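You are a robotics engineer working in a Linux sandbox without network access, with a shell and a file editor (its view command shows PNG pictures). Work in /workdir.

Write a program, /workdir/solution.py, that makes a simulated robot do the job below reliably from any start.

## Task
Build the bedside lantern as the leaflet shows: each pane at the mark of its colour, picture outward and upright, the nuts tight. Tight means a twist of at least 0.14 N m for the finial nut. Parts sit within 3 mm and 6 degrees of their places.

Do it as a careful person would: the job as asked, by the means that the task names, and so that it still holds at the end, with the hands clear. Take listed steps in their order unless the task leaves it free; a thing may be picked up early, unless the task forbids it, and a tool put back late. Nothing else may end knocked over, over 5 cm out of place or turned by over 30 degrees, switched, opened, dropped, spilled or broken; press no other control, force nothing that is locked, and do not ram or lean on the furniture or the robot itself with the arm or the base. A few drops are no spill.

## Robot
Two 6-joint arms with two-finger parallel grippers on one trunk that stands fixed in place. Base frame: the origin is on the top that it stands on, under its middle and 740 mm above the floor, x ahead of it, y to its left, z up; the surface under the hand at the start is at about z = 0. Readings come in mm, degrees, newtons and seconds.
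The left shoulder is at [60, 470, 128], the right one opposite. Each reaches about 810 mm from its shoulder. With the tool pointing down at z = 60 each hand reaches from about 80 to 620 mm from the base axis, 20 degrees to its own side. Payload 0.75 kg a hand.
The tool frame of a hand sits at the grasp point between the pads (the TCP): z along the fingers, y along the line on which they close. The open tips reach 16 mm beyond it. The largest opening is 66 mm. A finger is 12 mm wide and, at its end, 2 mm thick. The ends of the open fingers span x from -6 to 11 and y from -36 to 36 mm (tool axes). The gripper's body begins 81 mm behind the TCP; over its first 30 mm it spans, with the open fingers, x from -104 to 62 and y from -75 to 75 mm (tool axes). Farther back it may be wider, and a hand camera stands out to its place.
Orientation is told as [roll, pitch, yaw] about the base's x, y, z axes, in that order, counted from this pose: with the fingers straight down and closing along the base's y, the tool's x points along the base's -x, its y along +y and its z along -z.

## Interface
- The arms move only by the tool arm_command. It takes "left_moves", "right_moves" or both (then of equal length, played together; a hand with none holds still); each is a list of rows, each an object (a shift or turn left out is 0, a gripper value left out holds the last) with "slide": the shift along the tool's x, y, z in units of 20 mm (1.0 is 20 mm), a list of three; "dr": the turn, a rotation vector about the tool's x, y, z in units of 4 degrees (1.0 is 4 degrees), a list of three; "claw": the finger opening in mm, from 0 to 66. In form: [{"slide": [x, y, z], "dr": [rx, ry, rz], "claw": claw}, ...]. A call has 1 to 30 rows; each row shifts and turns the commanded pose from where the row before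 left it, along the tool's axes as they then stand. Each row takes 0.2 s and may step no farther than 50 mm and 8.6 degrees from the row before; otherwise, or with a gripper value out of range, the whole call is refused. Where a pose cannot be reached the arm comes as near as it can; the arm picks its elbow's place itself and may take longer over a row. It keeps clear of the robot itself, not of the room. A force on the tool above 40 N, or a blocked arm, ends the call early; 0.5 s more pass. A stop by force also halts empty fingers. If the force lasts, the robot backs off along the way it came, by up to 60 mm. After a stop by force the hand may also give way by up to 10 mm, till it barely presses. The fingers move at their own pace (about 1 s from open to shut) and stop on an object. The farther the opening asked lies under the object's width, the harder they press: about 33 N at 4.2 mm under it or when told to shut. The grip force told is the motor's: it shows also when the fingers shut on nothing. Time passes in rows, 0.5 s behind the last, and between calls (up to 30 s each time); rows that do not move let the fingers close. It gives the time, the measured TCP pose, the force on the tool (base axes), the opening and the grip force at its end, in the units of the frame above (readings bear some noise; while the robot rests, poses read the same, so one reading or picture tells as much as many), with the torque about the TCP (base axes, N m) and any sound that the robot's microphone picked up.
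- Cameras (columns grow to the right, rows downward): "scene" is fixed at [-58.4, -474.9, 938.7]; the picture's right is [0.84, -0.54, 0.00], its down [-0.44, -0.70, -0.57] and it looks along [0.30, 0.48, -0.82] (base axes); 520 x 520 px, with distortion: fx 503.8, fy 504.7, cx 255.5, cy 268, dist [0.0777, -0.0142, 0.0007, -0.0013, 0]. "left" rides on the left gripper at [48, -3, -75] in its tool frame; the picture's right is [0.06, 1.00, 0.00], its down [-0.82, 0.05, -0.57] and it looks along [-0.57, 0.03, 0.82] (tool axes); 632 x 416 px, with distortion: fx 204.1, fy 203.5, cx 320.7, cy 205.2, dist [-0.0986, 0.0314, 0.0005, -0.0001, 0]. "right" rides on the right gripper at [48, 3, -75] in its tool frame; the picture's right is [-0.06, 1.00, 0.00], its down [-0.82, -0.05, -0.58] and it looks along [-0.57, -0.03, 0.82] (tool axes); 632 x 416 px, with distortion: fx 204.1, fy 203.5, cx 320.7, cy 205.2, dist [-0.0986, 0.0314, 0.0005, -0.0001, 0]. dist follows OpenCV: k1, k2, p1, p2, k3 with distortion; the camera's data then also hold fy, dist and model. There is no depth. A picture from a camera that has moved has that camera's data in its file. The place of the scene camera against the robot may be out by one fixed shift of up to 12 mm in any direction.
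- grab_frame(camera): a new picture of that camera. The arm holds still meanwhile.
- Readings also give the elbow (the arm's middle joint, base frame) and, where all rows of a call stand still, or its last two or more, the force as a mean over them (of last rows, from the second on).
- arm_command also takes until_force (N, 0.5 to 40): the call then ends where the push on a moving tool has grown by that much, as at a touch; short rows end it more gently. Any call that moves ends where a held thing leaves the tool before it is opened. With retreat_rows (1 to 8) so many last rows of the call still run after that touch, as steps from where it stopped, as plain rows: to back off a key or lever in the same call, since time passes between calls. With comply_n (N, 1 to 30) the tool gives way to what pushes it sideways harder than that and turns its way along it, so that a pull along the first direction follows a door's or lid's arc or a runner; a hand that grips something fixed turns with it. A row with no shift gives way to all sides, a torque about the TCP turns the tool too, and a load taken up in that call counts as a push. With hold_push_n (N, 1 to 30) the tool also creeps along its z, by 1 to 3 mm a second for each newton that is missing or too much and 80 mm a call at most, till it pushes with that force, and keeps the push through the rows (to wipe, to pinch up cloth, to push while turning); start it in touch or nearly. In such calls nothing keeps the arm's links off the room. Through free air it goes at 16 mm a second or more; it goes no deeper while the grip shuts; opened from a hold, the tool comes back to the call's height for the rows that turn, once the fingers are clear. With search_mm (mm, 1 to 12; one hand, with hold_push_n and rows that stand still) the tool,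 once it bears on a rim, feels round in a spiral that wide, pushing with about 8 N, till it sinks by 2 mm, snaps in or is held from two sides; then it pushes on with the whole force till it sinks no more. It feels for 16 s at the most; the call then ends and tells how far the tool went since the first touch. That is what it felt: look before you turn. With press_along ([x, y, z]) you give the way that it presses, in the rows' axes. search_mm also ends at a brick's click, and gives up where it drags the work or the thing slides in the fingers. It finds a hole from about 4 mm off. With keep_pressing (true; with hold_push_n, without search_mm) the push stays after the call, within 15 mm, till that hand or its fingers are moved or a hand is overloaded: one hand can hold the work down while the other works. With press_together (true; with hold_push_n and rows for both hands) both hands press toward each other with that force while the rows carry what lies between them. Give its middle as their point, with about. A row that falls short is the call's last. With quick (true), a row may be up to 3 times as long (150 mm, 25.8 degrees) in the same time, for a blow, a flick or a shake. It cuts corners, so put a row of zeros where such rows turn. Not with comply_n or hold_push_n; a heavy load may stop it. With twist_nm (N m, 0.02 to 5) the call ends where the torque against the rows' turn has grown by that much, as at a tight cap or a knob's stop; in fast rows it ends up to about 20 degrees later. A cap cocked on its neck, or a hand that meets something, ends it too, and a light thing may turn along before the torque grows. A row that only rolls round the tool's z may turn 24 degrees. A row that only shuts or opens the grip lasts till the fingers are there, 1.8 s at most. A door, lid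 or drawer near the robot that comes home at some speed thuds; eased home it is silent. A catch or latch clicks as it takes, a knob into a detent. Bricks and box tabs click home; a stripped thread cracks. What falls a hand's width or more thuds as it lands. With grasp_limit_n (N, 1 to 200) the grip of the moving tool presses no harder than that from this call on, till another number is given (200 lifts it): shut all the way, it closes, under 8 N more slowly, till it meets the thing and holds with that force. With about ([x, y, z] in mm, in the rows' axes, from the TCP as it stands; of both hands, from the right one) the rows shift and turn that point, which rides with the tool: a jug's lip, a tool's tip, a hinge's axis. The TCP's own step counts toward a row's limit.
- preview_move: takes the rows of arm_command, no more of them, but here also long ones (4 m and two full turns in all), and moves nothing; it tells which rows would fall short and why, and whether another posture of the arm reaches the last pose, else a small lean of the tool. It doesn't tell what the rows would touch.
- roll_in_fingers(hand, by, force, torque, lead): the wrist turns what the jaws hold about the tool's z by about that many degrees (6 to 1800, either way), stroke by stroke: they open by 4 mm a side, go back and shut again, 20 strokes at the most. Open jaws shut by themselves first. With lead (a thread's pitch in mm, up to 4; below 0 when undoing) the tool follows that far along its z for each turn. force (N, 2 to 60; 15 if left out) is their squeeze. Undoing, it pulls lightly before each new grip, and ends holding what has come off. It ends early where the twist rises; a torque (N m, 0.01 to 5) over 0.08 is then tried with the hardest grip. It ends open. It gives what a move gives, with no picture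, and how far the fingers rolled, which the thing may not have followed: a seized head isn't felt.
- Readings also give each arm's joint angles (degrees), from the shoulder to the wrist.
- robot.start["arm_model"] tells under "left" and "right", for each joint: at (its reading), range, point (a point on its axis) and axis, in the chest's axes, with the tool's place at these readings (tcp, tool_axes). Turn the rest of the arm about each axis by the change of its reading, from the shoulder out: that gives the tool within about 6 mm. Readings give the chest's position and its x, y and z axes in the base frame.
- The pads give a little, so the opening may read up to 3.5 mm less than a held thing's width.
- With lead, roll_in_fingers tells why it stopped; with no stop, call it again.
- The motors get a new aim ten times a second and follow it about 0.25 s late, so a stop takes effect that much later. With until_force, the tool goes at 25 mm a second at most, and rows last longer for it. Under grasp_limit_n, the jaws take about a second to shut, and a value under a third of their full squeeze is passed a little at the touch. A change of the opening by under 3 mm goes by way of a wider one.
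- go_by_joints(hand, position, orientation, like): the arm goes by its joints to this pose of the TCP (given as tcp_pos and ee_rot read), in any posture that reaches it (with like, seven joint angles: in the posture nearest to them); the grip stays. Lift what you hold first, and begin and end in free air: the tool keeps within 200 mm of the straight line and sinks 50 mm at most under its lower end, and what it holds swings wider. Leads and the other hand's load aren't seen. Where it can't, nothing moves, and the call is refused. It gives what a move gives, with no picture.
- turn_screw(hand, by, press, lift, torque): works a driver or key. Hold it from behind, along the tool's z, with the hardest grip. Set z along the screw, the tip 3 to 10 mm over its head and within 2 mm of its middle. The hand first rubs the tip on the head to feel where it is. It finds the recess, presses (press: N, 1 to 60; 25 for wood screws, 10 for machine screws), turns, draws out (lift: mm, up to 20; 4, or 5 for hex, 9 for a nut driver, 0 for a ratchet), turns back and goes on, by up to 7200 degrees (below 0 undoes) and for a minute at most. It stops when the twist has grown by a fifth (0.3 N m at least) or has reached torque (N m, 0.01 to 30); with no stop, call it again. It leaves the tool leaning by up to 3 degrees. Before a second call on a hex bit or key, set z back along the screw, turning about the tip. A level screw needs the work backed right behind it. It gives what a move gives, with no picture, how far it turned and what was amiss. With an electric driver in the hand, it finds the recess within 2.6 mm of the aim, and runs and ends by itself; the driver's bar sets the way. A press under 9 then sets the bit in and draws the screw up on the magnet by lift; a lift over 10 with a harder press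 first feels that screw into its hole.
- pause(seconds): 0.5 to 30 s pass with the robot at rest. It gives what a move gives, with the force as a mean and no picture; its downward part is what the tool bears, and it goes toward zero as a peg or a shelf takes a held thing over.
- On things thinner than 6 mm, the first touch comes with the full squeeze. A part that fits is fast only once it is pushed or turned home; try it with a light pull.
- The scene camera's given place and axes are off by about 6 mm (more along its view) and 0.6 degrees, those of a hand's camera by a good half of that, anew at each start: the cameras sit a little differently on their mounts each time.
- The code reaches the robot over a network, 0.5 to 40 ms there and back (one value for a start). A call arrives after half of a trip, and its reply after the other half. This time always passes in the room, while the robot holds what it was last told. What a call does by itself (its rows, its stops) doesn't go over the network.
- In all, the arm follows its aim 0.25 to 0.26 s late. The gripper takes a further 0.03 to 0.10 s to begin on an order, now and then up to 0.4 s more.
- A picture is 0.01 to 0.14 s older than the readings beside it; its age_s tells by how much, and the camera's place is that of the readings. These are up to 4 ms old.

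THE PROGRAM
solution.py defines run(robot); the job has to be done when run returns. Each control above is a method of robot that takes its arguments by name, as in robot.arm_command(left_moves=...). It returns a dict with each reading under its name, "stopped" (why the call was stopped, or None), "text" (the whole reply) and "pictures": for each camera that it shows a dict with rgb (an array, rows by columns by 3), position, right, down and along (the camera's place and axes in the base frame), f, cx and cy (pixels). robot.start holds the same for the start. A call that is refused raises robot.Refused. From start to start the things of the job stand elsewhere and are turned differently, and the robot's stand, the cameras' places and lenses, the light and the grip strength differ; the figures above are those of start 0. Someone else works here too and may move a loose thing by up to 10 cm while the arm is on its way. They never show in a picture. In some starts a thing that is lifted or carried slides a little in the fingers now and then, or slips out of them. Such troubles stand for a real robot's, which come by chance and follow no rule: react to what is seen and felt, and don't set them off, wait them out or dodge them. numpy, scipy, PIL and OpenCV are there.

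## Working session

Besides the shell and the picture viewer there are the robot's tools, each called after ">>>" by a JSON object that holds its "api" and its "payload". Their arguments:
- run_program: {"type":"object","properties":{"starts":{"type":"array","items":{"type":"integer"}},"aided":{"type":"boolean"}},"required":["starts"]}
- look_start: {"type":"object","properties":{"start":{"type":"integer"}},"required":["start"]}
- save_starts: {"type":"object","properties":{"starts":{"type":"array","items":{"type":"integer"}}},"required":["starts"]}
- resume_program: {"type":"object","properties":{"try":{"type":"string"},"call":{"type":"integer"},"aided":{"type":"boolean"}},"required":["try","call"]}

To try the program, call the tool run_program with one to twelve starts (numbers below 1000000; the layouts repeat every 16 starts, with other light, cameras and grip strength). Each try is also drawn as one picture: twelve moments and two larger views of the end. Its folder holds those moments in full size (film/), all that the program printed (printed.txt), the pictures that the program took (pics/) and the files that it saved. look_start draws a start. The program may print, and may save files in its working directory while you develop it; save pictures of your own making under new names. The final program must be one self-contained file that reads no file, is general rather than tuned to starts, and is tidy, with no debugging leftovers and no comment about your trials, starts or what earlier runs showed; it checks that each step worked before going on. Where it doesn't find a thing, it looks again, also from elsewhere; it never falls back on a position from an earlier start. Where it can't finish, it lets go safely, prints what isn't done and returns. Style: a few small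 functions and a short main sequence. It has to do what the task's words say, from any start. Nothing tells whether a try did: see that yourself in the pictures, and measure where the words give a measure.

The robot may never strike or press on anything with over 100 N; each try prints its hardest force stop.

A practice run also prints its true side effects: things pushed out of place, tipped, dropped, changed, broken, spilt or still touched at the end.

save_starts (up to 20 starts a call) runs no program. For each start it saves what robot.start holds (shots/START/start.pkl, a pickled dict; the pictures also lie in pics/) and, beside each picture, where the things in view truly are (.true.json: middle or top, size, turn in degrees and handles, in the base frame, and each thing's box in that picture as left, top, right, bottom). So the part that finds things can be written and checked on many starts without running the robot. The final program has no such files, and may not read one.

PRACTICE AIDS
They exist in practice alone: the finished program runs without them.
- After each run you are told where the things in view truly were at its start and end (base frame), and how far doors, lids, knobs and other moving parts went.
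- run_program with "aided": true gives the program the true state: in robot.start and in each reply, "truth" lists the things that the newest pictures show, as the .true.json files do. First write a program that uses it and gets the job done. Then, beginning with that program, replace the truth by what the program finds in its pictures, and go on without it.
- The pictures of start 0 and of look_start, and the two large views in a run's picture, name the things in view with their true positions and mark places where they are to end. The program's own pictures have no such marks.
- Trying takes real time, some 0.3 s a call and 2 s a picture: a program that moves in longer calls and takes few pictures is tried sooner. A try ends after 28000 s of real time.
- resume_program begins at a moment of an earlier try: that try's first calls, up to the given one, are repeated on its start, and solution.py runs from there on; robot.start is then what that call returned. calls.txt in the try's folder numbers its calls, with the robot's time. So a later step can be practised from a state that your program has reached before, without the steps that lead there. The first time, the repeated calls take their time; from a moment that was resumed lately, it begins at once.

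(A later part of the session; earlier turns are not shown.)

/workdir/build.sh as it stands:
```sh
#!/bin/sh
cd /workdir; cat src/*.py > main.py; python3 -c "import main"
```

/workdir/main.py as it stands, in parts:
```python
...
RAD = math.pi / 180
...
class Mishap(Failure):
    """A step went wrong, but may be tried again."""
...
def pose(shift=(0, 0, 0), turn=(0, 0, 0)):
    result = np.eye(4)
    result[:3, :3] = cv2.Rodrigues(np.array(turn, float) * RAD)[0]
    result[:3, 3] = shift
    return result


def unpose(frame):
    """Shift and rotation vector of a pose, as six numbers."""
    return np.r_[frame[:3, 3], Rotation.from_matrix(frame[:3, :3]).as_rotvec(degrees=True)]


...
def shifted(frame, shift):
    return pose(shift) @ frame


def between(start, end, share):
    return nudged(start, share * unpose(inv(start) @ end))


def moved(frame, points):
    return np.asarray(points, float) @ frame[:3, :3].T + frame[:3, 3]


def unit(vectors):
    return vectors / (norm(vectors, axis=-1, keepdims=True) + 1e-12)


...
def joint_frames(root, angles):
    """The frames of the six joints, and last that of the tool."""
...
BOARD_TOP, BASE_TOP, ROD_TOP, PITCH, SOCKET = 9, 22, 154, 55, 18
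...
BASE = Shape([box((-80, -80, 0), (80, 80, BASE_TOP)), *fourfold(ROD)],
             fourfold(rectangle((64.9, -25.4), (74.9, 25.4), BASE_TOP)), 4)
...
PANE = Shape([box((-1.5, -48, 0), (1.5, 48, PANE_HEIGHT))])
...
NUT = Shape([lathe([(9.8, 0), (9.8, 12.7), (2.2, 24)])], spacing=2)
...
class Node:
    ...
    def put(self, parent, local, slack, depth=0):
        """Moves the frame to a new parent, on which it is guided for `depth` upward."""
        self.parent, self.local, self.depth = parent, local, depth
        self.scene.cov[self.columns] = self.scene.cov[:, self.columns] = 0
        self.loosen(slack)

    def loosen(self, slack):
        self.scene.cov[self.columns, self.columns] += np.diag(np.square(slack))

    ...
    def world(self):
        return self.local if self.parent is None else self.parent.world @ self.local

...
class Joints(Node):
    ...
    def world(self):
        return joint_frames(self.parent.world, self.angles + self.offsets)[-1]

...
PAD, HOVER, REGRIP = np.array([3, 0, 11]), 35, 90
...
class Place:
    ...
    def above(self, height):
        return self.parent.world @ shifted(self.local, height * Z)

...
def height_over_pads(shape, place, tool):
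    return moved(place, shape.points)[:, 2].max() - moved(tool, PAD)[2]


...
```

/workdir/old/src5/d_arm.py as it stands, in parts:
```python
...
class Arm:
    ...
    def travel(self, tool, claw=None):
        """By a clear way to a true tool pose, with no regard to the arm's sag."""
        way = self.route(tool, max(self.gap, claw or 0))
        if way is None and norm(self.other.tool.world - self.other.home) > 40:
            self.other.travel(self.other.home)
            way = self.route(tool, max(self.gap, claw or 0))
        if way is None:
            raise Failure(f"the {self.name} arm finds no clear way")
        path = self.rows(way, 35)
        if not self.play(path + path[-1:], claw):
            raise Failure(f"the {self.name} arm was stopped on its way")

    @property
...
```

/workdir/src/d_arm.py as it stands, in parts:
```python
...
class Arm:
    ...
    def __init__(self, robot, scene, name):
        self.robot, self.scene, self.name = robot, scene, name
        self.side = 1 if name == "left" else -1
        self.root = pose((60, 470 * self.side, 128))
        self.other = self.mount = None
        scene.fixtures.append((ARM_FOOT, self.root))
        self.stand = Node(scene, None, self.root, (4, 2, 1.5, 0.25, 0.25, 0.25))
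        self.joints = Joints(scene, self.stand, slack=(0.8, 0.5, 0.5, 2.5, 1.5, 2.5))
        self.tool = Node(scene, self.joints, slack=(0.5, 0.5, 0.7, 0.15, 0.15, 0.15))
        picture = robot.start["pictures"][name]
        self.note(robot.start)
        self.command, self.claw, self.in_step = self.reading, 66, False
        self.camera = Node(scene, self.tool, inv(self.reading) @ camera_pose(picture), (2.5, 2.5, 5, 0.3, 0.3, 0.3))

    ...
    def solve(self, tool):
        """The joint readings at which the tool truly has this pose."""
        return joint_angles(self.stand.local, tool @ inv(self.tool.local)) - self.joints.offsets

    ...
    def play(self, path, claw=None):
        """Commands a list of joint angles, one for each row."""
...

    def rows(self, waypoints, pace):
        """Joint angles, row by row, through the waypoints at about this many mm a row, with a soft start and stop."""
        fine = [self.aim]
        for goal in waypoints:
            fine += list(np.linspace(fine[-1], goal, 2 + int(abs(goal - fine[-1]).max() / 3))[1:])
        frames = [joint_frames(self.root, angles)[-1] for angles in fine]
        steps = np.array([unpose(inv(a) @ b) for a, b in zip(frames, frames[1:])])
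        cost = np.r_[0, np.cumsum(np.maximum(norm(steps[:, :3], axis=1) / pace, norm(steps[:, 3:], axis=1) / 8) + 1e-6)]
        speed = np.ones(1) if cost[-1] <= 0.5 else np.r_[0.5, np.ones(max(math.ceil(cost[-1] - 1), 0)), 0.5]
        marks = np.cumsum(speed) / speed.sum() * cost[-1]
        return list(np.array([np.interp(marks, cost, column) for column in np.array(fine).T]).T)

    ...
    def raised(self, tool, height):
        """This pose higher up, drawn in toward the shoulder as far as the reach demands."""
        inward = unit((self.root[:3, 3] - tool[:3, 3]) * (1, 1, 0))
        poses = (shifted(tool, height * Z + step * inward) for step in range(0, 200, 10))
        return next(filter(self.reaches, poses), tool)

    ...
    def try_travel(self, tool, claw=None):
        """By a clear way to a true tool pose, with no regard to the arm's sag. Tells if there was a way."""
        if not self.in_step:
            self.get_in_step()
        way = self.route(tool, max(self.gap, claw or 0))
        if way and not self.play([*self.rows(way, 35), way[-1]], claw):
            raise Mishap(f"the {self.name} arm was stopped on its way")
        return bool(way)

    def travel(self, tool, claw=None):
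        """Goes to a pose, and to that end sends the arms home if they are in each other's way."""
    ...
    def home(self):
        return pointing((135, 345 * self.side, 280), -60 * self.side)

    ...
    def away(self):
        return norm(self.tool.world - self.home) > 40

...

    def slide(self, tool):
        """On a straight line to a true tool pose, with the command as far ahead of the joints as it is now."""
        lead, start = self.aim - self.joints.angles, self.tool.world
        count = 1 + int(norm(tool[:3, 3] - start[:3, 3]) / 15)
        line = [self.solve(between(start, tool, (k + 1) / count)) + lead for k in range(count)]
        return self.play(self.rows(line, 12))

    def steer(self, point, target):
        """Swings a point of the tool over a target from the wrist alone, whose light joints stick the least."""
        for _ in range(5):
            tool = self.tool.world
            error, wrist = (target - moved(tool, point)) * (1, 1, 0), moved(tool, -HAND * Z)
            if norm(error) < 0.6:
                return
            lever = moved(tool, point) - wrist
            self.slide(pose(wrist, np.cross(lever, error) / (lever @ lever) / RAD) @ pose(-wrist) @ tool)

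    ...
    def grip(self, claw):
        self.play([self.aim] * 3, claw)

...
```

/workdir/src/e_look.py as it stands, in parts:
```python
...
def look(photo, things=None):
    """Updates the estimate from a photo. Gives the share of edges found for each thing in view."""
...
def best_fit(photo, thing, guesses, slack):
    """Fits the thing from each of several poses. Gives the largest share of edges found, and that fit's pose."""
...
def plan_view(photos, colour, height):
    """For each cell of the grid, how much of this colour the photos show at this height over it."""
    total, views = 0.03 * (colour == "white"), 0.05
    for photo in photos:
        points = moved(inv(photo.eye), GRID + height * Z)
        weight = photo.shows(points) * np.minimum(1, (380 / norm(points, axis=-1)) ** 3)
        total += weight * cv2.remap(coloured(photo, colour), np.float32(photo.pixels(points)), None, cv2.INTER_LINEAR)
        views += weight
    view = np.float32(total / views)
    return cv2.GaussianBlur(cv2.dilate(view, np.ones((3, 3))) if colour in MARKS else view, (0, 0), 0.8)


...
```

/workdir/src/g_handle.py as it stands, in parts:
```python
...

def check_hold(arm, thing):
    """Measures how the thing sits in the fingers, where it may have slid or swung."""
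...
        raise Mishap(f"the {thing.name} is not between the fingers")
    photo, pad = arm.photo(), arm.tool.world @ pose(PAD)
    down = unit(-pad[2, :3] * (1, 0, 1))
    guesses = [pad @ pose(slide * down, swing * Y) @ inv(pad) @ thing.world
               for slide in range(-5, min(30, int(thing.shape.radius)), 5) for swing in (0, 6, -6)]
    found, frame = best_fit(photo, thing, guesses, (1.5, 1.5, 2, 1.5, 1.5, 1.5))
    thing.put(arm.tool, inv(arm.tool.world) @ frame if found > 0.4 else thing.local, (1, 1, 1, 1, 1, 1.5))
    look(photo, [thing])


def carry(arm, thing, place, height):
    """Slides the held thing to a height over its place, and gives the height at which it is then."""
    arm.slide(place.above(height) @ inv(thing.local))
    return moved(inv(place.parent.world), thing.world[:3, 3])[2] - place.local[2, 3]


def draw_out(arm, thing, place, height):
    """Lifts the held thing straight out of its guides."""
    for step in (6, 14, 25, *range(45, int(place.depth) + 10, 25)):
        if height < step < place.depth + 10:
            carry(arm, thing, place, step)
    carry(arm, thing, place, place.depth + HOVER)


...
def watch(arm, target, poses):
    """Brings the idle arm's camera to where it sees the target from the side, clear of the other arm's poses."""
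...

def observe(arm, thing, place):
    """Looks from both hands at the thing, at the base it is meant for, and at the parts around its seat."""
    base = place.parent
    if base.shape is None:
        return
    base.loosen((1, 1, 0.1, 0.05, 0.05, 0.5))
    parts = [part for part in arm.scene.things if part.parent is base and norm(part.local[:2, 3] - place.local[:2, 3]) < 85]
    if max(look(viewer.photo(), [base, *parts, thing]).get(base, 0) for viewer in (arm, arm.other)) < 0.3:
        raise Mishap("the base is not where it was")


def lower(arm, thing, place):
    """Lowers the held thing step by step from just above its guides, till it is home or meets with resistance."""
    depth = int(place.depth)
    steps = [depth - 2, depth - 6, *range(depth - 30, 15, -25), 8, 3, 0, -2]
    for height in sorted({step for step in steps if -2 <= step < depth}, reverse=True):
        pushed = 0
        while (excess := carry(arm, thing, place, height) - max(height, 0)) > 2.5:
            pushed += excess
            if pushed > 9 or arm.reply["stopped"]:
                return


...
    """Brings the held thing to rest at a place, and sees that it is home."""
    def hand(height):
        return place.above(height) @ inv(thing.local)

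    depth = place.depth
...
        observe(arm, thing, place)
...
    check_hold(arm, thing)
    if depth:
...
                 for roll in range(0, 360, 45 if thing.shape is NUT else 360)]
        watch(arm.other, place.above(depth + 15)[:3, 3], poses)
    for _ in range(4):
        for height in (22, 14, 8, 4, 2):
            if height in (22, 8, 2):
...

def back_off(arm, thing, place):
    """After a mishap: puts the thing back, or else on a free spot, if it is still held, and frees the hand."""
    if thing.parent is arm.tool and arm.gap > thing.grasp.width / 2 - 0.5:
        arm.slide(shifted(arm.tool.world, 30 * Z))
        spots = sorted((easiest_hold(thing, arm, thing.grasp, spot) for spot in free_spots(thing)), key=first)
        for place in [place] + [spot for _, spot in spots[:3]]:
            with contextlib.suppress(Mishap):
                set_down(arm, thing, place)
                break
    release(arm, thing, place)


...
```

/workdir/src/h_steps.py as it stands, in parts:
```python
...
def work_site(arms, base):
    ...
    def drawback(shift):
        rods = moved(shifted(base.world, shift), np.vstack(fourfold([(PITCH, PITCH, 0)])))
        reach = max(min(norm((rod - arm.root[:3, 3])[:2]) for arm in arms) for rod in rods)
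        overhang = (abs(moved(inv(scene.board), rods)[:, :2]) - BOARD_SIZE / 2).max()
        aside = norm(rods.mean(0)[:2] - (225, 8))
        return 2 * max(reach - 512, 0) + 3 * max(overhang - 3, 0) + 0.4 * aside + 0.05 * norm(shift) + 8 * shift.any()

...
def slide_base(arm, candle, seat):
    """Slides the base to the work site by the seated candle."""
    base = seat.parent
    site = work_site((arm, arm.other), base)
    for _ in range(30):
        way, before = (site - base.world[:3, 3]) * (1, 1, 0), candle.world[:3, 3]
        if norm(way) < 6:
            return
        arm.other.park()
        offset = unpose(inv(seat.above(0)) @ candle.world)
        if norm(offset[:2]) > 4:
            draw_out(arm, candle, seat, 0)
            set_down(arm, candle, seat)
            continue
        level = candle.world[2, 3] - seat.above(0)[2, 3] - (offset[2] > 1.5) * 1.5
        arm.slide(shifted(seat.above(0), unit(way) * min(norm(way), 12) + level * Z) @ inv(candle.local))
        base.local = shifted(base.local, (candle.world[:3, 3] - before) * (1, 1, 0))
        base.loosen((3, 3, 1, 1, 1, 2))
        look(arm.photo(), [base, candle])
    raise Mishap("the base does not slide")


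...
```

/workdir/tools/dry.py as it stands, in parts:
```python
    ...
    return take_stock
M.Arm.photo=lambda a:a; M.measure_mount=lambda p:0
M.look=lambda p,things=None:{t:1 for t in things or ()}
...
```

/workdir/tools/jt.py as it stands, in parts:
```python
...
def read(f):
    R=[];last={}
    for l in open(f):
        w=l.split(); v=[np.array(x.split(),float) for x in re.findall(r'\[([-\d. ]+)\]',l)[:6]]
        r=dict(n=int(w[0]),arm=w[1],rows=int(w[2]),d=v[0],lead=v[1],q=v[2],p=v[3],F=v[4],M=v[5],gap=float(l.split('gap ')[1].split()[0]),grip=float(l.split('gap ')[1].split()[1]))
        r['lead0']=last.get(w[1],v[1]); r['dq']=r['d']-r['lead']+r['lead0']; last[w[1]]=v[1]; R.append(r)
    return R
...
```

```bash
cd /workdir/runs/037_start3; awk '$1>=136 && $1<=176' joints.txt | cut -c1-200 | sed 's/ d \[[^]]*\]//'; awk '$1>=346 && $1<=470' log.txt | grep -v ' look' | cut -c1-140 | head -90
```

```text
136 l 1 176.3 lead [-0.19 -1.09 -0.19 0.33 -0.09 -0.11] q [-62 53 48 3 77 -63] p [322.7 -0.2 54.5] F [4 -8 6] M [0.22 0.32 0.04] gap 36.2 31.1
137 l 1 177.1 lead [-0.09 -0.71 -0.39 0.15 -0.01 0.04] q [-62 53 48 3 77 -63] p [322.6 -0.2 54.7] F [-5 10 0] M [-0.24 -0.01 0.03] gap 36.2 30.8
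141 r 16 181.5 lead [0.19 -1.20 1.10 -0.01 -0.64 0.42] q [57 -26 101 -1 106 -4] p [137.2 -342.4 282.4] F [2 2 4] M [-0.12 0.13 0.02] gap 65.9 0.1
142 l 2 182.5 lead [-0.93 -1.04 0.53 -0.08 0.43 -0.14] q [-62 53 48 3 77 -64] p [321.0 0.4 54.7] F [6 -8 5] M [-0.29 0.04 -0.01] gap 36.2 30.6
144 l 2 183.6 lead [-1.55 -0.92 0.56 -0.47 0.72 0.11] q [-62 53 50 4 77 -64] p [317.9 3.4 54.5] F [12 -14 6] M [-0.09 0.08 0.04] gap 36.2 31.3
146 l 2 184.6 lead [-2.16 -0.67 0.47 -0.66 0.69 -0.11] q [-62 52 51 3 76 -65] p [313.1 6.9 54.8] F [12 -14 7] M [0.00 -0.09 0.03] gap 36.2 30.9
148 l 2 185.6 lead [-2.79 -0.96 1.27 -0.91 0.26 -0.08] q [-63 51 52 4 76 -66] p [309.3 8.1 54.7] F [12 -12 7] M [-0.25 -0.01 0.04] gap 36.2 31.6
150 l 2 186.6 lead [-3.21 -0.86 1.33 -1.16 0.11 0.02] q [-63 50 54 3 75 -67] p [303.3 10.5 54.5] F [13 -10 9] M [0.03 -0.11 0.02] gap 36.2 31.3
152 l 2 187.6 lead [-3.52 -0.60 1.13 -1.33 0.20 0.12] q [-64 49 57 3 74 -68] p [295.9 12.3 54.3] F [12 -10 8] M [0.01 -0.10 0.03] gap 36.2 31.2
154 l 2 188.6 lead [-4.03 -0.44 1.18 -1.34 0.28 0.01] q [-64 48 58 3 74 -69] p [289.9 12.8 54.4] F [14 -6 10] M [-0.18 -0.15 0.06] gap 36.2 31.1
156 l 2 189.6 lead [-4.49 -0.27 1.16 -1.49 0.24 0.14] q [-65 48 59 3 73 -70] p [283.8 13.7 54.3] F [14 -7 11] M [-0.26 -0.20 0.06] gap 36.2 31.7
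158 l 2 190.6 lead [-3.28 -0.09 1.15 -1.32 -0.37 0.39] q [-67 47 60 3 73 -72] p [262.4 9.6 54.4] F [9 -3 14] M [-0.04 -0.13 0.04] gap 36.2 30.5
160 l 2 191.6 lead [-4.23 -0.11 1.48 -1.39 0.02 -0.60] q [-67 46 62 3 71 -75] p [260.9 10.8 54.4] F [14 -7 12] M [-0.03 0.08 -0.03] gap 36.2 31.3
162 l 2 192.6 lead [-4.24 0.33 0.97 -1.39 0.62 0.27] q [-68 45 62 3 71 -77] p [250.8 9.4 54.2] F [11 -1 13] M [-0.45 -0.14 0.09] gap 36.2 31.2
164 l 2 193.7 lead [-5.00 0.29 1.32 -1.71 0.80 0.15] q [-69 45 63 3 71 -77] p [248.6 9.8 54.0] F [14 -5 17] M [-0.36 -0.17 0.06] gap 36.2 30.6
166 l 2 194.8 lead [-4.37 0.78 0.77 -1.75 0.81 0.79] q [-70 45 64 3 71 -79] p [232.8 8.6 54.0] F [13 -5 17] M [-0.28 -0.16 0.12] gap 36.2 31.2
168 l 2 195.8 lead [-4.81 0.80 1.07 -2.07 0.80 0.18] q [-71 44 65 3 70 -79] p [232.0 9.0 54.2] F [16 -9 17] M [-0.15 -0.26 0.04] gap 36.2 30.9
170 l 1 196.6 lead [-4.90 0.88 1.16 -1.93 0.41 -0.06] q [-71 44 66 3 70 -80] p [226.3 9.4 53.9] F [14 -6 19] M [-0.13 -0.18 0.05] gap 36.2 30.9
172 l 3 198.0 lead [-2.67 0.49 0.31 -1.10 0.35 0.84] q [-73 44 66 2 70 -81] p [204.0 7.4 46.5] F [8 -3 15] M [-0.29 -0.17 0.09] gap 53.7 0.1
173 l 2 198.9 lead [-1.38 -0.20 -0.44 -0.49 0.38 0.61] q [-75 44 66 2 71 -81] p [190.2 8.2 47.0] F [3 5 4] M [-0.31 -0.29 0.11] gap 54.0 0.0
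174 l 7 200.8 lead [-0.13 -2.05 -0.69 -0.04 0.09 -0.30] q [-76 42 59 1 83 -80] p [177.7 7.7 99.2] F [-0 0 -4] M [-0.18 -0.09 -0.01] gap 54.0 0.1
175 l 15 205.2 lead [0.39 -1.72 0.33 0.05 -0.24 0.56] q [-66 16 85 3 79 23] p [217.4 134.1 165.3] F [4 -8 1] M [0.17 0.14 0.01] gap 38.1 0.0
347 CHECK_HOLD l t 385.2 gap 21.3 [155.4 -54.4 278.0] [-1.7 0.2 -2.5 -0.1 0.1 -1.2] true[162 -53 246]y-174.0t2 d[6 2 1]
348 WATCH r t 391.1 gap 65.9 [283.7 -175.8 263.7]
351   carry 158 -> 148.3 [3.4 1.1 -9.7 -0.1 0.8 -0.0] F [3 -14 6] gap 21.3 
352   carry 150 -> 150.9 [-0.4 -0.1 0.9 -0.1 0.2 -0.0] F [2 -14 6] gap 21.3 
355   carry 144 -> 144.8 [0.2 -2.4 0.8 -0.1 -0.3 0.0] F [3 -14 6] gap 21.3 
356   carry 140 -> 142.9 [0.1 -1.3 2.9 0.1 -0.3 0.1] F [1 -5 1] gap 21.3 
359   carry 138 -> 138.8 [0.4 -1.5 0.8 0.1 -0.2 0.0] F [1 -10 5] gap 21.3 
361   carry 134 -> 131.2 [-0.0 0.7 -2.8 0.3 0.1 0.1] F [2 -12 4] gap 21.3 
362   carry 130 -> 131.2 [-0.0 0.9 1.2 -0.0 0.1 0.0] F [1 -10 2] gap 21.3 
363   carry 106 -> 105.0 [0.4 -0.4 -1.0 -0.2 -0.0 -0.3] F [2 -13 4] gap 21.3 
364   carry 81 -> 82.5 [0.6 -0.1 1.5 0.0 0.1 -0.3] F [3 -14 3] gap 21.3 
365   carry 56 -> 57.5 [0.5 0.2 1.5 0.1 -0.2 0.3] F [1 -12 2] gap 21.3 
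366   carry 31 -> 36.3 [1.0 -0.7 5.3 0.1 -0.8 -0.2] F [1 -9 3] gap 21.3 
367   carry 31 -> 35.3 [-0.4 -1.8 4.3 -0.1 -0.5 -0.0] F [-2 2 0] gap 21.3 
368 CHECK_HOLD l t 403.4 gap 21.3 [153.7 -53.1 152.9] [-1.4 0.1 -2.9 -0.1 -0.2 -0.7] true[160 -53 120]y-175.0t2 d[5 2 0]
371   carry 45 -> 38.9 [-3.0 -1.8 -6.1 -0.1 0.6 0.0] F [-3 8 -4] gap 21.3 
372   carry 70 -> 65.2 [-2.7 -1.7 -4.8 -0.2 1.1 -0.2] F [-4 7 -4] gap 21.3 
373   carry 95 -> 89.2 [0.1 -0.1 -5.8 -0.1 0.6 0.2] F [-2 3 -6] gap 21.3 
374   carry 120 -> 122.9 [0.4 0.3 2.9 -0.0 -0.2 0.0] F [-3 5 -5] gap 21.3 
375   carry 145 -> 154.3 [-0.9 6.0 9.3 0.6 -1.1 0.3] F [-2 11 -6] gap 21.3 
376   carry 171 -> 171.0 [-0.5 2.7 -0.0 0.2 -0.2 0.1] F [-2 12 -7] gap 21.3 
377 CHECK_HOLD l t 411.3 gap 21.3 [151.7 -51.1 288.3] [-1.9 0.2 -2.4 -0.2 0.8 -1.0] true[158 -51 256]y-176.0t1 d[5 2 1]
380   carry 158 -> 148.5 [4.4 -0.0 -9.5 -0.4 1.1 0.1] F [3 -15 5] gap 21.3 
381   carry 150 -> 148.5 [-0.8 -0.6 -1.5 -0.1 0.1 0.1] F [2 -12 4] gap 21.3 
384   carry 144 -> 145.8 [0.3 -0.7 1.8 0.0 -0.1 0.1] F [2 -12 6] gap 21.3 
385   carry 140 -> 139.6 [0.6 -0.7 -0.4 -0.0 0.0 0.0] F [2 -14 5] gap 21.3 
388   carry 138 -> 138.0 [-0.5 -0.7 -0.0 0.2 -0.2 -0.3] F [2 -13 4] gap 21.3 
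391   carry 134 -> 138.7 [0.4 1.5 4.7 0.5 -0.5 0.1] F [0 -3 0] gap 21.3 
392   carry 134 -> 138.6 [-0.0 0.0 4.6 0.2 -0.4 0.1] F [0 -2 -0] gap 21.3 
393 CHECK_HOLD l t 419.3 gap 21.3 [148.7 -48.8 255.8] [-1.9 0.1 -2.5 -0.2 0.8 -0.9] true[155 -50 223]y-177.0t2 d[5 1 0]
396   carry 145 -> 145.5 [-2.0 -1.0 0.5 -0.0 -0.2 -0.2] F [-3 10 -5] gap 21.3 
397   carry 171 -> 170.3 [-0.4 -0.2 -0.7 -0.3 -0.0 -0.2] F [-2 10 -7] gap 21.3 
398 CHECK_HOLD l t 422.2 gap 21.3 [148.5 -49.2 287.8] [-2.0 0.1 -2.4 -0.2 0.8 -0.9] true[155 -50 255]y-177.0t1 d[6 1 1]
401   carry 158 -> 150.9 [1.6 1.6 -7.1 -0.0 0.9 -0.0] F [2 -12 5] gap 21.3 
402   carry 150 -> 147.5 [0.6 0.8 -2.5 0.0 0.2 0.2] F [2 -14 5] gap 21.3 
405   carry 144 -> 144.2 [-0.6 -0.3 0.2 0.0 0.2 0.2] F [2 -14 6] gap 21.3 
406   carry 140 -> 139.7 [0.4 -1.1 -0.3 0.1 -0.5 -0.0] F [1 -13 4] gap 21.3 
409   carry 138 -> 142.0 [-1.7 -1.4 4.0 0.0 -0.3 -0.2] F [-2 7 -5] gap 21.3 
415   carry 134 -> 141.6 [-0.7 -1.7 7.6 -0.2 -0.5 -0.1] F [-0 -1 1] gap 21.3 
416   carry 134 -> 139.3 [-0.1 -1.1 5.3 -0.2 -0.5 -0.1] F [-0 -1 2] gap 21.3 
417 CHECK_HOLD l t 432.6 gap 21.3 [148.0 -48.9 256.6] [-1.5 0.1 -2.9 0.1 -0.5 -0.3] true[154 -50 224]y-177.0t2 d[5 1 1]
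420   carry 145 -> 138.8 [-1.4 1.4 -6.2 0.0 0.4 -0.0] F [-1 11 -6] gap 21.3 
421   carry 171 -> 171.4 [-0.1 0.7 0.4 0.1 0.3 -0.2] F [-2 12 -7] gap 21.3 
422 CHECK_HOLD l t 435.2 gap 21.3 [148.6 -50.3 288.7] [-1.7 0.1 -2.7 -0.1 -0.1 -0.6] true[155 -50 256]y-176.0t1 d[5 2 0]
425   carry 158 -> 148.2 [2.1 0.3 -9.8 0.1 0.8 0.4] F [2 -14 6] gap 21.3 
426   carry 150 -> 149.4 [0.1 -0.8 -0.6 0.1 0.2 0.0] F [2 -14 5] gap 21.3 
429   carry 144 -> 143.9 [-0.4 -1.5 -0.1 0.1 -0.3 -0.2] F [1 -13 4] gap 21.3 
430   carry 140 -> 142.8 [0.3 -0.1 2.8 -0.1 -0.5 0.0] F [0 -3 -0] gap 21.3 
433   carry 138 -> 142.8 [-0.0 0.6 4.8 -0.0 -0.5 0.1] F [0 0 0] gap 21.3 
434   carry 134 -> 136.1 [0.6 0.5 2.1 -0.0 -0.3 0.2] F [-0 2 -1] gap 21.3 
435   carry 130 -> 131.2 [0.4 0.0 1.2 0.0 -0.2 -0.2] F [0 -6 5] gap 21.3 
436   carry 106 -> 101.4 [-0.4 -0.7 -4.6 -0.1 0.7 -0.2] F [1 -9 3] gap 21.3 
437   carry 81 -> 76.0 [-0.6 -0.6 -5.0 0.1 0.4 0.0] F [2 -12 2] gap 21.3 
438   carry 56 -> 57.5 [-0.3 -0.6 1.5 0.0 0.1 0.1] F [1 -11 2] gap 21.3 
439   carry 31 -> 36.0 [0.7 -0.9 5.0 0.1 -0.7 0.0] F [1 -8 4] gap 21.3 
440   carry 31 -> 35.9 [0.6 -0.9 4.9 0.0 -0.7 -0.3] F [-1 -3 2] gap 21.3 
441 CHECK_HOLD l t 447.6 gap 21.3 [150.6 -50.0 153.2] [-1.4 0.0 -2.9 -0.1 -0.6 -0.4] true[157 -50 120]y-177.0t2 d[5 2 -0]
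444   carry 45 -> 40.6 [-3.4 -2.0 -4.4 -0.2 0.5 -0.1] F [-2 8 -3] gap 21.3 
445   carry 70 -> 63.6 [-2.8 -1.8 -6.4 -0.2 0.9 -0.2] F [-3 7 -6] gap 21.3 
446   carry 95 -> 95.7 [1.7 0.1 0.7 -0.0 -0.0 0.0] F [-3 6 -5] gap 21.3 
447   carry 120 -> 122.0 [0.7 0.2 2.0 -0.2 -0.3 0.3] F [-2 8 -6] gap 21.3 
448   carry 145 -> 148.2 [-0.8 4.6 3.2 0.3 -0.5 0.5] F [-2 10 -6] gap 21.3 
449   carry 171 -> 171.3 [-1.7 3.6 0.3 0.4 0.0 0.1] F [-2 12 -7] gap 21.3 
450 CHECK_HOLD l t 455.2 gap 21.3 [149.4 -46.8 288.7] [-1.8 -0.0 -2.5 0.0 0.3 0.1] true[156 -47 256]y-177.0t2 d[6 1 1]
450 MISHAP in set_down the post does not go in
453 CHECK_HOLD l t 460.4 gap 21.3 [217.1 206.8 129.7] [-1.4 0.0 -2.6 -0.3 0.5 -0.5] true[224 207 96]y-90.0t1 d[6 -1 -0]
454   carry 22 -> 22.3 [-1.2 0.1 0.3 0.1 0.2 -0.0] F [2 -6 0] gap 21.3 
455   carry 14 -> 17.8 [1.7 -2.1 3.8 -0.9 -0.3 0.2] F [-0 -1 3] gap 21.3 
456   carry 8 -> 13.1 [5.4 -2.5 5.1 -0.7 -1.1 -0.2] F [1 -0 15] gap 21.3 
457   carry 4 -> 12.8 [5.8 -3.6 8.9 -0.9 -1.1 -0.3] F [0 5 26] gap 21.3 
458   carry 2 -> 10.3 [8.0 -4.7 8.4 -1.1 -1.1 -0.2] F [2 1 32] gap 21.3 
464   carry -2 -> 3.5 [6.9 -0.4 5.5 -0.4 -1.2 0.3] F [2 -1 31] gap 21.3 
465   carry -2 -> 0.5 [5.3 0.3 2.5 -0.2 -0.7 0.2] F [3 -2 31] gap 21.6 
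466 CHECK_HOLD l t 471.2 gap 21.6 [223.2 206.6 101.3] [7.5 -0.1 21.0 0.7 2.5 -0.8] true[230 207 81]y-90.0t3 d[6 1 38]
466 SET_DOWN l t 471.2 gap 21.6 [223.2 206.6 101.3] [7.5 -0.1 21.0 0.7 2.5 -0.8] true[230 207 81]y-90.0t3 d[6 1 38]
469 RELEASE l t 476.1 gap 38.1 [209.9 222.0 159.7] [-118.2 206.4 7.3 0.1 0.2 -0.0] true[230 207 81]y-90.0t3 d[10 1 14]
469 BACK_OFF l t 476.1 gap 38.1 [209.9 222.0 159.7] [-118.2 206.4 7.3 0.1 0.2 -0.0] true[230 207 81]y-90.0t3 d[10 1 14]
```

```bash
cd /workdir && python3 - <<'E'
def sub(f,a,b):
    s=open(f).read(); assert s.count(a)==1,(f,a,s.count(a)); open(f,'w').write(s.replace(a,b))
f='src/d_arm.py'
sub(f,'self.other = self.mount = None','self.other, self.mount, self.tension = None, None, np.zeros(6)')
s=open(f).read(); a=s.index('    def rows('); b=s.index('        frames = [joint_frames(self.root, angles)[-1] for angles in fine]')
s=s[:a]+'''    def allowance(self, angles):
        """How far the command has to lie ahead of the joints, against their friction and the arm's weight."""
        upper, fore = np.sin(np.cumsum(angles[1:3]) * RAD)
        load = upper + 0.75 * fore
        return self.tension * (0.1, 0.05 + 0.5 * abs(load), 0.48, 0.1, 0.15, 0.08) - (0, 0.95 * load, 0.5 * fore, 0, 0, 0)

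    def rows(self, waypoints, pace, lead=0):
        """Commands, row by row, for a way through the waypoints at about this many mm a row, with a soft start and stop."""
        fine = [self.aim]
        for start, goal in itertools.pairwise([self.joints.angles, *waypoints]):
            count = 1 + int(abs(goal - start).max() / 2)
            for angles in np.linspace(start, goal, count + 1)[1:]:
                self.tension = np.clip(self.tension + (goal - start) / count / 0.12, -1, 1)
                fine.append(angles + self.allowance(angles) + lead)
'''+s[b:]; open(f,'w').write(s)
sub(f,'''By a clear way to a true tool pose, with no regard to the arm's sag. Tells if there was a way.''','''By a clear way to a true tool pose. Tells if there was a way.''')
sub(f,'''        if way and not self.play([*self.rows(way, 35), way[-1]], claw):
            raise Mishap(f"the {self.name} arm was stopped on its way")
        return bool(way)''','''        if way is None:
            return False
        path = self.rows(way, 35)
        if not self.play(path + path[-1:], claw):
            raise Mishap(f"the {self.name} arm was stopped on its way")
        return True''')
s=open(f).read(); a=s.index('    def slide('); b=s.index('    def steer(')
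s=s[:a]+'''    def slide(self, tool):
        """On a straight line to a true tool pose, keeping up whatever lead the command has over the joints."""
        lead, start = self.aim - self.joints.angles - self.allowance(self.joints.angles), self.tool.world
        count = 1 + int(norm(tool[:3, 3] - start[:3, 3]) / 10)
        return self.play(self.rows([self.solve(between(start, tool, (k + 1) / count)) for k in range(count)], 12, lead))

    def relax(self):
        """Takes the command back to the joints, so that the hand presses on nothing."""
        self.tension = np.zeros(6)
        self.play(self.rows([self.joints.angles], 12))

'''+s[b:]; open(f,'w').write(s)

f='src/g_handle.py'
s=open(f).read(); a=s.index('def check_hold('); b=s.index('def carry(')
s=s[:a]+'''def check_hold(arm, thing):
    """Measures from both hands how the thing sits in the fingers, where it may have slid or swung."""
    if abs(arm.gap + 1.2 - thing.grasp.width) > min(thing.grasp.width / 2, 4):
        raise Mishap(f"the {thing.name} is not between the fingers")
    photos, pad = [arm.photo(), arm.other.photo()], arm.tool.world @ pose(PAD)
    down, fits = unit(-pad[2, :3] * (1, 0, 1)), []
    for slide, swing in itertools.product(range(-10, min(35, int(thing.shape.radius)), 5), (0, 6, -6, 12, -12)):
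        guess = pad @ pose(slide * down, swing * Y) @ inv(pad) @ thing.world
        found = sum(best_fit(photo, thing, [guess], (1.5, 1.5, 1.5, 1.5, 1.5, 1.5))[0] for photo in photos)
        fits.append((found - 0.08 * bool(slide or swing) - 0.002 * abs(slide) - 0.004 * abs(swing), guess))
    thing.put(arm.tool, inv(arm.tool.world) @ max(fits, key=first)[1], (1.5, 1.5, 2, 2, 2, 2))
    for photo in photos:
        if thing.shape is PANE:  # its own hand sees it only edge on
            thing.loosen((0, 2, 2, 2, 0, 0))
        look(photo, [thing])


'''+s[b:]; open(f,'w').write(s)
sub(f,'''    for step in (6, 14, 25, *range(45, int(place.depth) + 10, 25)):''','''    arm.relax()
    for step in (6, 14, 25, *range(45, int(place.depth) + 10, 25)):''')
s=open(f).read(); a=s.index('def observe('); b=s.index('def back_off(')
s=s[:a]+'''def observe(arm, thing, place):
    """Looks from both hands at the thing and at what stands around its place."""
    parent = place.parent
    around = [part for part in arm.scene.things if part.parent is parent and norm(part.local[:2, 3] - place.local[:2, 3]) < 140]
    if parent.shape is BASE:
        parent.loosen((1, 1, 0.1, 0.1, 0.1, 0.5))
        around.append(parent)
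    found = [look(arm.photo(), around), look(arm.other.photo(), [*around, thing])]
    if parent.shape is BASE and max(shares.get(parent, 0) for shares in found) < 0.3:
        raise Mishap("the base is not where it was")


def lower(arm, thing, place, free_force):
    """Lowers the held thing step by step from just above its guides, till it is home or meets with resistance."""
    depth = int(place.depth)
    steps = [depth - 2, depth - 6, *range(depth - 14, 15, -22), 8, 3, 0, -2]
    for height in sorted({step for step in steps if -2 <= step < depth}, reverse=True):
        pushed = 0
        while (excess := carry(arm, thing, place, height) - max(height, 0)) > 2:
            pushed += excess
            if arm.force[2] > free_force + 6 or pushed > 22 or arm.reply["stopped"]:
                return


def set_down(arm, thing, place):
    """Brings the held thing to rest at a place, and sees that it is home."""
    def hand(height):
        return place.above(height) @ inv(thing.local)

    depth = place.depth
    if place.parent.shape is BASE and place.local[2, 3] + depth + HOVER < ROD_TOP:
        arm.travel(arm.raised(hand(depth + HOVER), 110))
        observe(arm, thing, place)
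    arm.travel(hand(depth + HOVER))
    if depth:
        poses = [hand(height) @ pose(turn=roll * Z) for height in (0, depth / 2, depth + HOVER)
                 for roll in range(0, 360, 45 if thing.shape is NUT else 360)]
        watch(arm.other, place.above(depth + 15)[:3, 3], poses)
    for _ in range(4):
        observe(arm, thing, place)
        check_hold(arm, thing)
        free_force = 5
        for height in (22, 14, 8, 4, 2):
            if height in (8, 2):
                observe(arm, thing, place)
            carry(arm, thing, place, depth + height)
            free_force = max(free_force, arm.force[2]) if height > 4 else free_force
        arm.steer(thing.local[:3, 3], place.above(depth)[:3, 3])
        lower(arm, thing, place, free_force)
        observe(arm, thing, place)
        check_hold(arm, thing)
        offset = unpose(inv(place.above(0)) @ thing.world)
        height = moved(inv(place.parent.world), thing.world[:3, 3])[2] - place.local[2, 3]
        if height < 2.5 and (norm(offset[:2]) < 2.5 or not depth):
            return
        draw_out(arm, thing, place, height)
    raise Mishap(f"the {thing.name} does not go in")


def release(arm, thing, place):
    """Lets go and draws the hand away."""
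    arm.relax()
    arm.grip(thing.grasp.opening)
    if thing.parent is arm.tool:
        thing.put(place.parent, place.local, (0.5, 0.5, 1, 0.4, 0.4, 1.5), place.depth)
    start = arm.tool.world
    for height in (10, height_over_pads(thing.shape, thing.world, start) + 30):
        arm.slide(shifted(start, height * Z))


'''+s[b:]; open(f,'w').write(s)
sub(f,'''        arm.slide(shifted(arm.tool.world, 30 * Z))
''','''        arm.relax()
        arm.slide(shifted(arm.tool.world, 30 * Z))
''')
f='src/h_steps.py'
sub(f,'3 * max(overhang - 3, 0)','3 * max(overhang + 6, 0)')
sub(f,'''        level = candle.world[2, 3] - seat.above(0)[2, 3] - (offset[2] > 1.5) * 1.5
''','''        level = offset[2] + (-1 if offset[2] > 1.5 else np.clip((arm.force[2] - 4) / 4, 0, 2))
''')
f='src/e_look.py'
sub(f,'''    for photo in photos:
        look(photo)
    scene.board''','''    for part in posts + panes:
        part.depth = 16
    for photo in photos:
        look(photo)
    scene.board''')
E
./build.sh; export OMP_NUM_THREADS=1; timeout 500 python3 tools/dry.py 3
```

```text
3 cand:l-20/0>[120 -120 1](5s) NOWAYrphotos_of[134 -346 281][87 -143 131]38/-49 cand:r-0/13 site[237 8][-88 8] post:l-0/5>[181 62 27] post:r-20/29 NOWAYrset_down[291 -49 334][181 61 294]35/-44 NOWAYrphotos_of[402 -39 169][343 -45 192]20/-38 post:r-30/0 NOWAYrphotos_of[402 -42 171][343 -45 192]18/-38 post:r-10/27 post:l-20/19 REACH post:l-20/19 REACH post:l-30/65 CLOSE post:l-20/19 REACH post:l-30/65 CLOSE post:l-20/19 REACH post:l-0/5>[181 62 27] post:r-20/29 post:l-10/8 post:l-20/0 post:l-30/3 post:l-0/5 post:l-10/2 post:l+10/5 post:l+20/3 post:l-20/6 yell:l-10/27>[181 7 31] yell:l-10/5>[181 7 31] yell:l-0/44>[181 7 31] REACH yell:l-0/59>[181 7 31] REACH yell:l-10/34>[181 7 31] yell:l-10/0>[181 7 31] yell:l-0/63>[181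 7 31] REACH yell:l-0/49>[181 7 31] | Trying again: the post does not go in. Trying again: the post does not go in. Trying again: the post does not go in. Trying again: the post does not go in. Trying again: the post does not go in. Trying again: the post does not go in. Trying again: the post does not go in. Trying again: the post does not go in. Trying again: the post does not go in. Trying again: the post does not go in. Trying again: the post does not go in. Trying again: the post does not go in. Trying again: the post does not go in. Trying again: the post does not go in. Trying again: the yellow pane does not go in. Trying again: the yellow pane does not go in. Trying again: the yellow pane does not go in. Trying again: the yellow pane does not go in. Trying again: the yellow pane does not go in. Trying again: the yellow pane does not go in. Trying again: the yellow pane does not go in. Trying again: the yellow pane does not go in. Stopped: the yellow pane could not be mounted. Not done: panes, top frame, nuts, roof.  4354 calls 5478s cpu 94s
```

```bash
cd /workdir && sed -i 's/^M.Arm.photo=lambda a:a;/M.Arm.allowance=lambda a,q:np.zeros(6); M.Arm.photo=lambda a:a;/' tools/dry.py; export OMP_NUM_THREADS=1; timeout 500 python3 tools/dry.py 3
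```

```text
3 cand:l-20/0>[120 -120 1](5s) NOWAYrphotos_of[135 -345 280][87 -143 131]34/-51 cand:r-0/13 site[237 8][-88 8] post:l-0/5>[186 63 27] post:r-20/31 post:l-20/19 post:l-10/9 post:l-0/5 yell:l-10/27>[186 8 31] yell:r-10/18 gree:l+10/55 red:l-10/5 blue:l-0/16 fram:r-0/0 nut:r-0/32 nut:r-0/41 nut:r-0/12>[183 8 156](6s) nut:l-0/37 nut:r-0/12>[183 8 156](6s) nut:l-0/37 roof:r-15/0 | The lantern is built.  1200 calls 1372s cpu 46s
```

>>> {"api": "run_program", "payload": {"starts": [0,3], "aided": true}}

```text
start 0: the program ran to its end; ended at 804 s after 807 calls; force stops 0; side effects: none; picture: runs/038_start0/film.png
truly, at the start (base frame, mm): lantern base middle [273.0, 27.0, 86.0], turned -102.0 degrees; battery candle middle [123.0, -88.0, 29.0], turned -31.0 degrees; corner post middle [225.0, 190.0, 69.0], turned -90.0 degrees; corner post middle [225.0, 256.0, 69.0], turned -90.0 degrees; corner post middle [225.0, 322.0, 69.0], turned -90.0 degrees; corner post middle [225.0, 388.0, 69.0], turned -90.0 degrees; lantern pane middle [443.0, 355.0, 67.0], turned -90.0 degrees; lantern pane middle [325.0, 220.0, 67.0], turned -90.0 degrees; lantern pane middle [323.0, 355.0, 67.0], turned -90.0 degrees; lantern pane middle [443.0, 220.0, 67.0], turned -90.0 degrees; top frame middle [410.0, -155.0, 25.0], turned -90.0 degrees; lantern roof middle [315.0, -412.0, 22.0], turned -30.0 degrees; finial nut middle [210.0, -181.0, 21.0], turned 118.0 degrees; finial nut middle [241.0, -264.0, 21.0], turned 110.0 degrees; finial nut middle [388.0, -286.0, 21.0], turned -164.0 degrees; finial nut middle [456.0, -323.0, 21.0], turned 27.0 degrees
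truly, at the end (base frame, mm): lantern base middle [273.0, 42.0, 86.0], turned -98.0 degrees; battery candle middle [274.0, 42.0, 56.0], turned -51.0 degrees; corner post middle [320.0, -20.0, 87.0], turned 172.0 degrees; corner post middle [211.0, -5.0, 87.0], turned 172.0 degrees; corner post middle [335.0, 89.0, 87.0], turned -99.0 degrees; corner post middle [227.0, 104.0, 87.0], turned -97.0 degrees; lantern pane middle [442.0, 355.0, 66.0], turned -90.0 degrees; lantern pane middle [265.0, -13.0, 89.0], turned -9.0 degrees; lantern pane middle [267.0, 343.0, 23.0], turned -90.0 degrees; lantern pane middle [442.0, 220.0, 66.0], turned -90.0 degrees; top frame middle [410.0, -155.0, 25.0], turned -90.0 degrees; lantern roof middle [315.0, -412.0, 22.0], turned -30.0 degrees; finial nut middle [210.0, -181.0, 21.0], turned 118.0 degrees; finial nut middle [241.0, -264.0, 21.0], turned 110.0 degrees; finial nut middle [388.0, -286.0, 21.0], turned -164.0 degrees; finial nut middle [456.0, -323.0, 21.0], turned 27.0 degrees
Trying again: the green pane does not go in.
Stopped: the green pane is not to be found. Not done: panes, top frame, nuts, roof.

start 3: the program ran to its end; ended at 809 s after 835 calls; force stops 0; side effects: none; picture: runs/038_start3/film.png
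truly, at the start (base frame, mm): lantern base middle [325.0, 0.0, 86.0], turned -90.0 degrees; battery candle middle [89.0, 22.0, 29.0], turned 42.0 degrees; corner post middle [225.0, 140.0, 69.0], turned -90.0 degrees; corner post middle [225.0, 206.0, 69.0], turned -90.0 degrees; corner post middle [225.0, 272.0, 69.0], turned -90.0 degrees; corner post middle [225.0, 338.0, 69.0], turned -90.0 degrees; lantern pane middle [443.0, 305.0, 67.0], turned -90.0 degrees; lantern pane middle [323.0, 170.0, 67.0], turned -90.0 degrees; lantern pane middle [323.0, 305.0, 67.0], turned -90.0 degrees; lantern pane middle [443.0, 170.0, 67.0], turned -90.0 degrees; top frame middle [410.0, -205.0, 25.0], turned -90.0 degrees; lantern roof middle [526.0, -431.0, 22.0], turned -60.0 degrees; finial nut middle [301.0, -251.0, 21.0], turned -34.0 degrees; finial nut middle [329.0, -373.0, 21.0], turned 90.0 degrees; finial nut middle [411.0, -335.0, 21.0], turned 90.0 degrees; finial nut middle [535.0, -275.0, 12.0], turned -44.0 degrees
truly, at the end (base frame, mm): lantern base middle [234.0, 15.0, 86.0], turned -94.0 degrees; battery candle middle [234.0, 15.0, 56.0], turned 14.0 degrees; corner post middle [284.0, -44.0, 87.0], turned -2.0 degrees; corner post middle [174.0, -36.0, 87.0], turned 176.0 degrees; corner post middle [293.0, 66.0, 87.0], turned 176.0 degrees; corner post middle [182.0, 74.0, 87.0], turned -94.0 degrees; lantern pane middle [441.0, 305.0, 66.0], turned -90.0 degrees; lantern pane middle [351.0, -2.0, 24.0], turned 96.0 degrees; lantern pane middle [321.0, 305.0, 66.0], turned -90.0 degrees; lantern pane middle [442.0, 170.0, 66.0], turned -90.0 degrees; top frame middle [410.0, -205.0, 25.0], turned -90.0 degrees; lantern roof middle [526.0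, -431.0, 22.0], turned -60.0 degrees; finial nut middle [301.0, -251.0, 21.0], turned -34.0 degrees; finial nut middle [329.0, -373.0, 21.0], turned 90.0 degrees; finial nut middle [411.0, -335.0, 21.0], turned 90.0 degrees; finial nut middle [535.0, -275.0, 12.0], turned -44.0 degrees
Trying again: the yellow pane does not go in.
Stopped: the yellow pane is not to be found. Not done: panes, top frame, nuts, roof.
```

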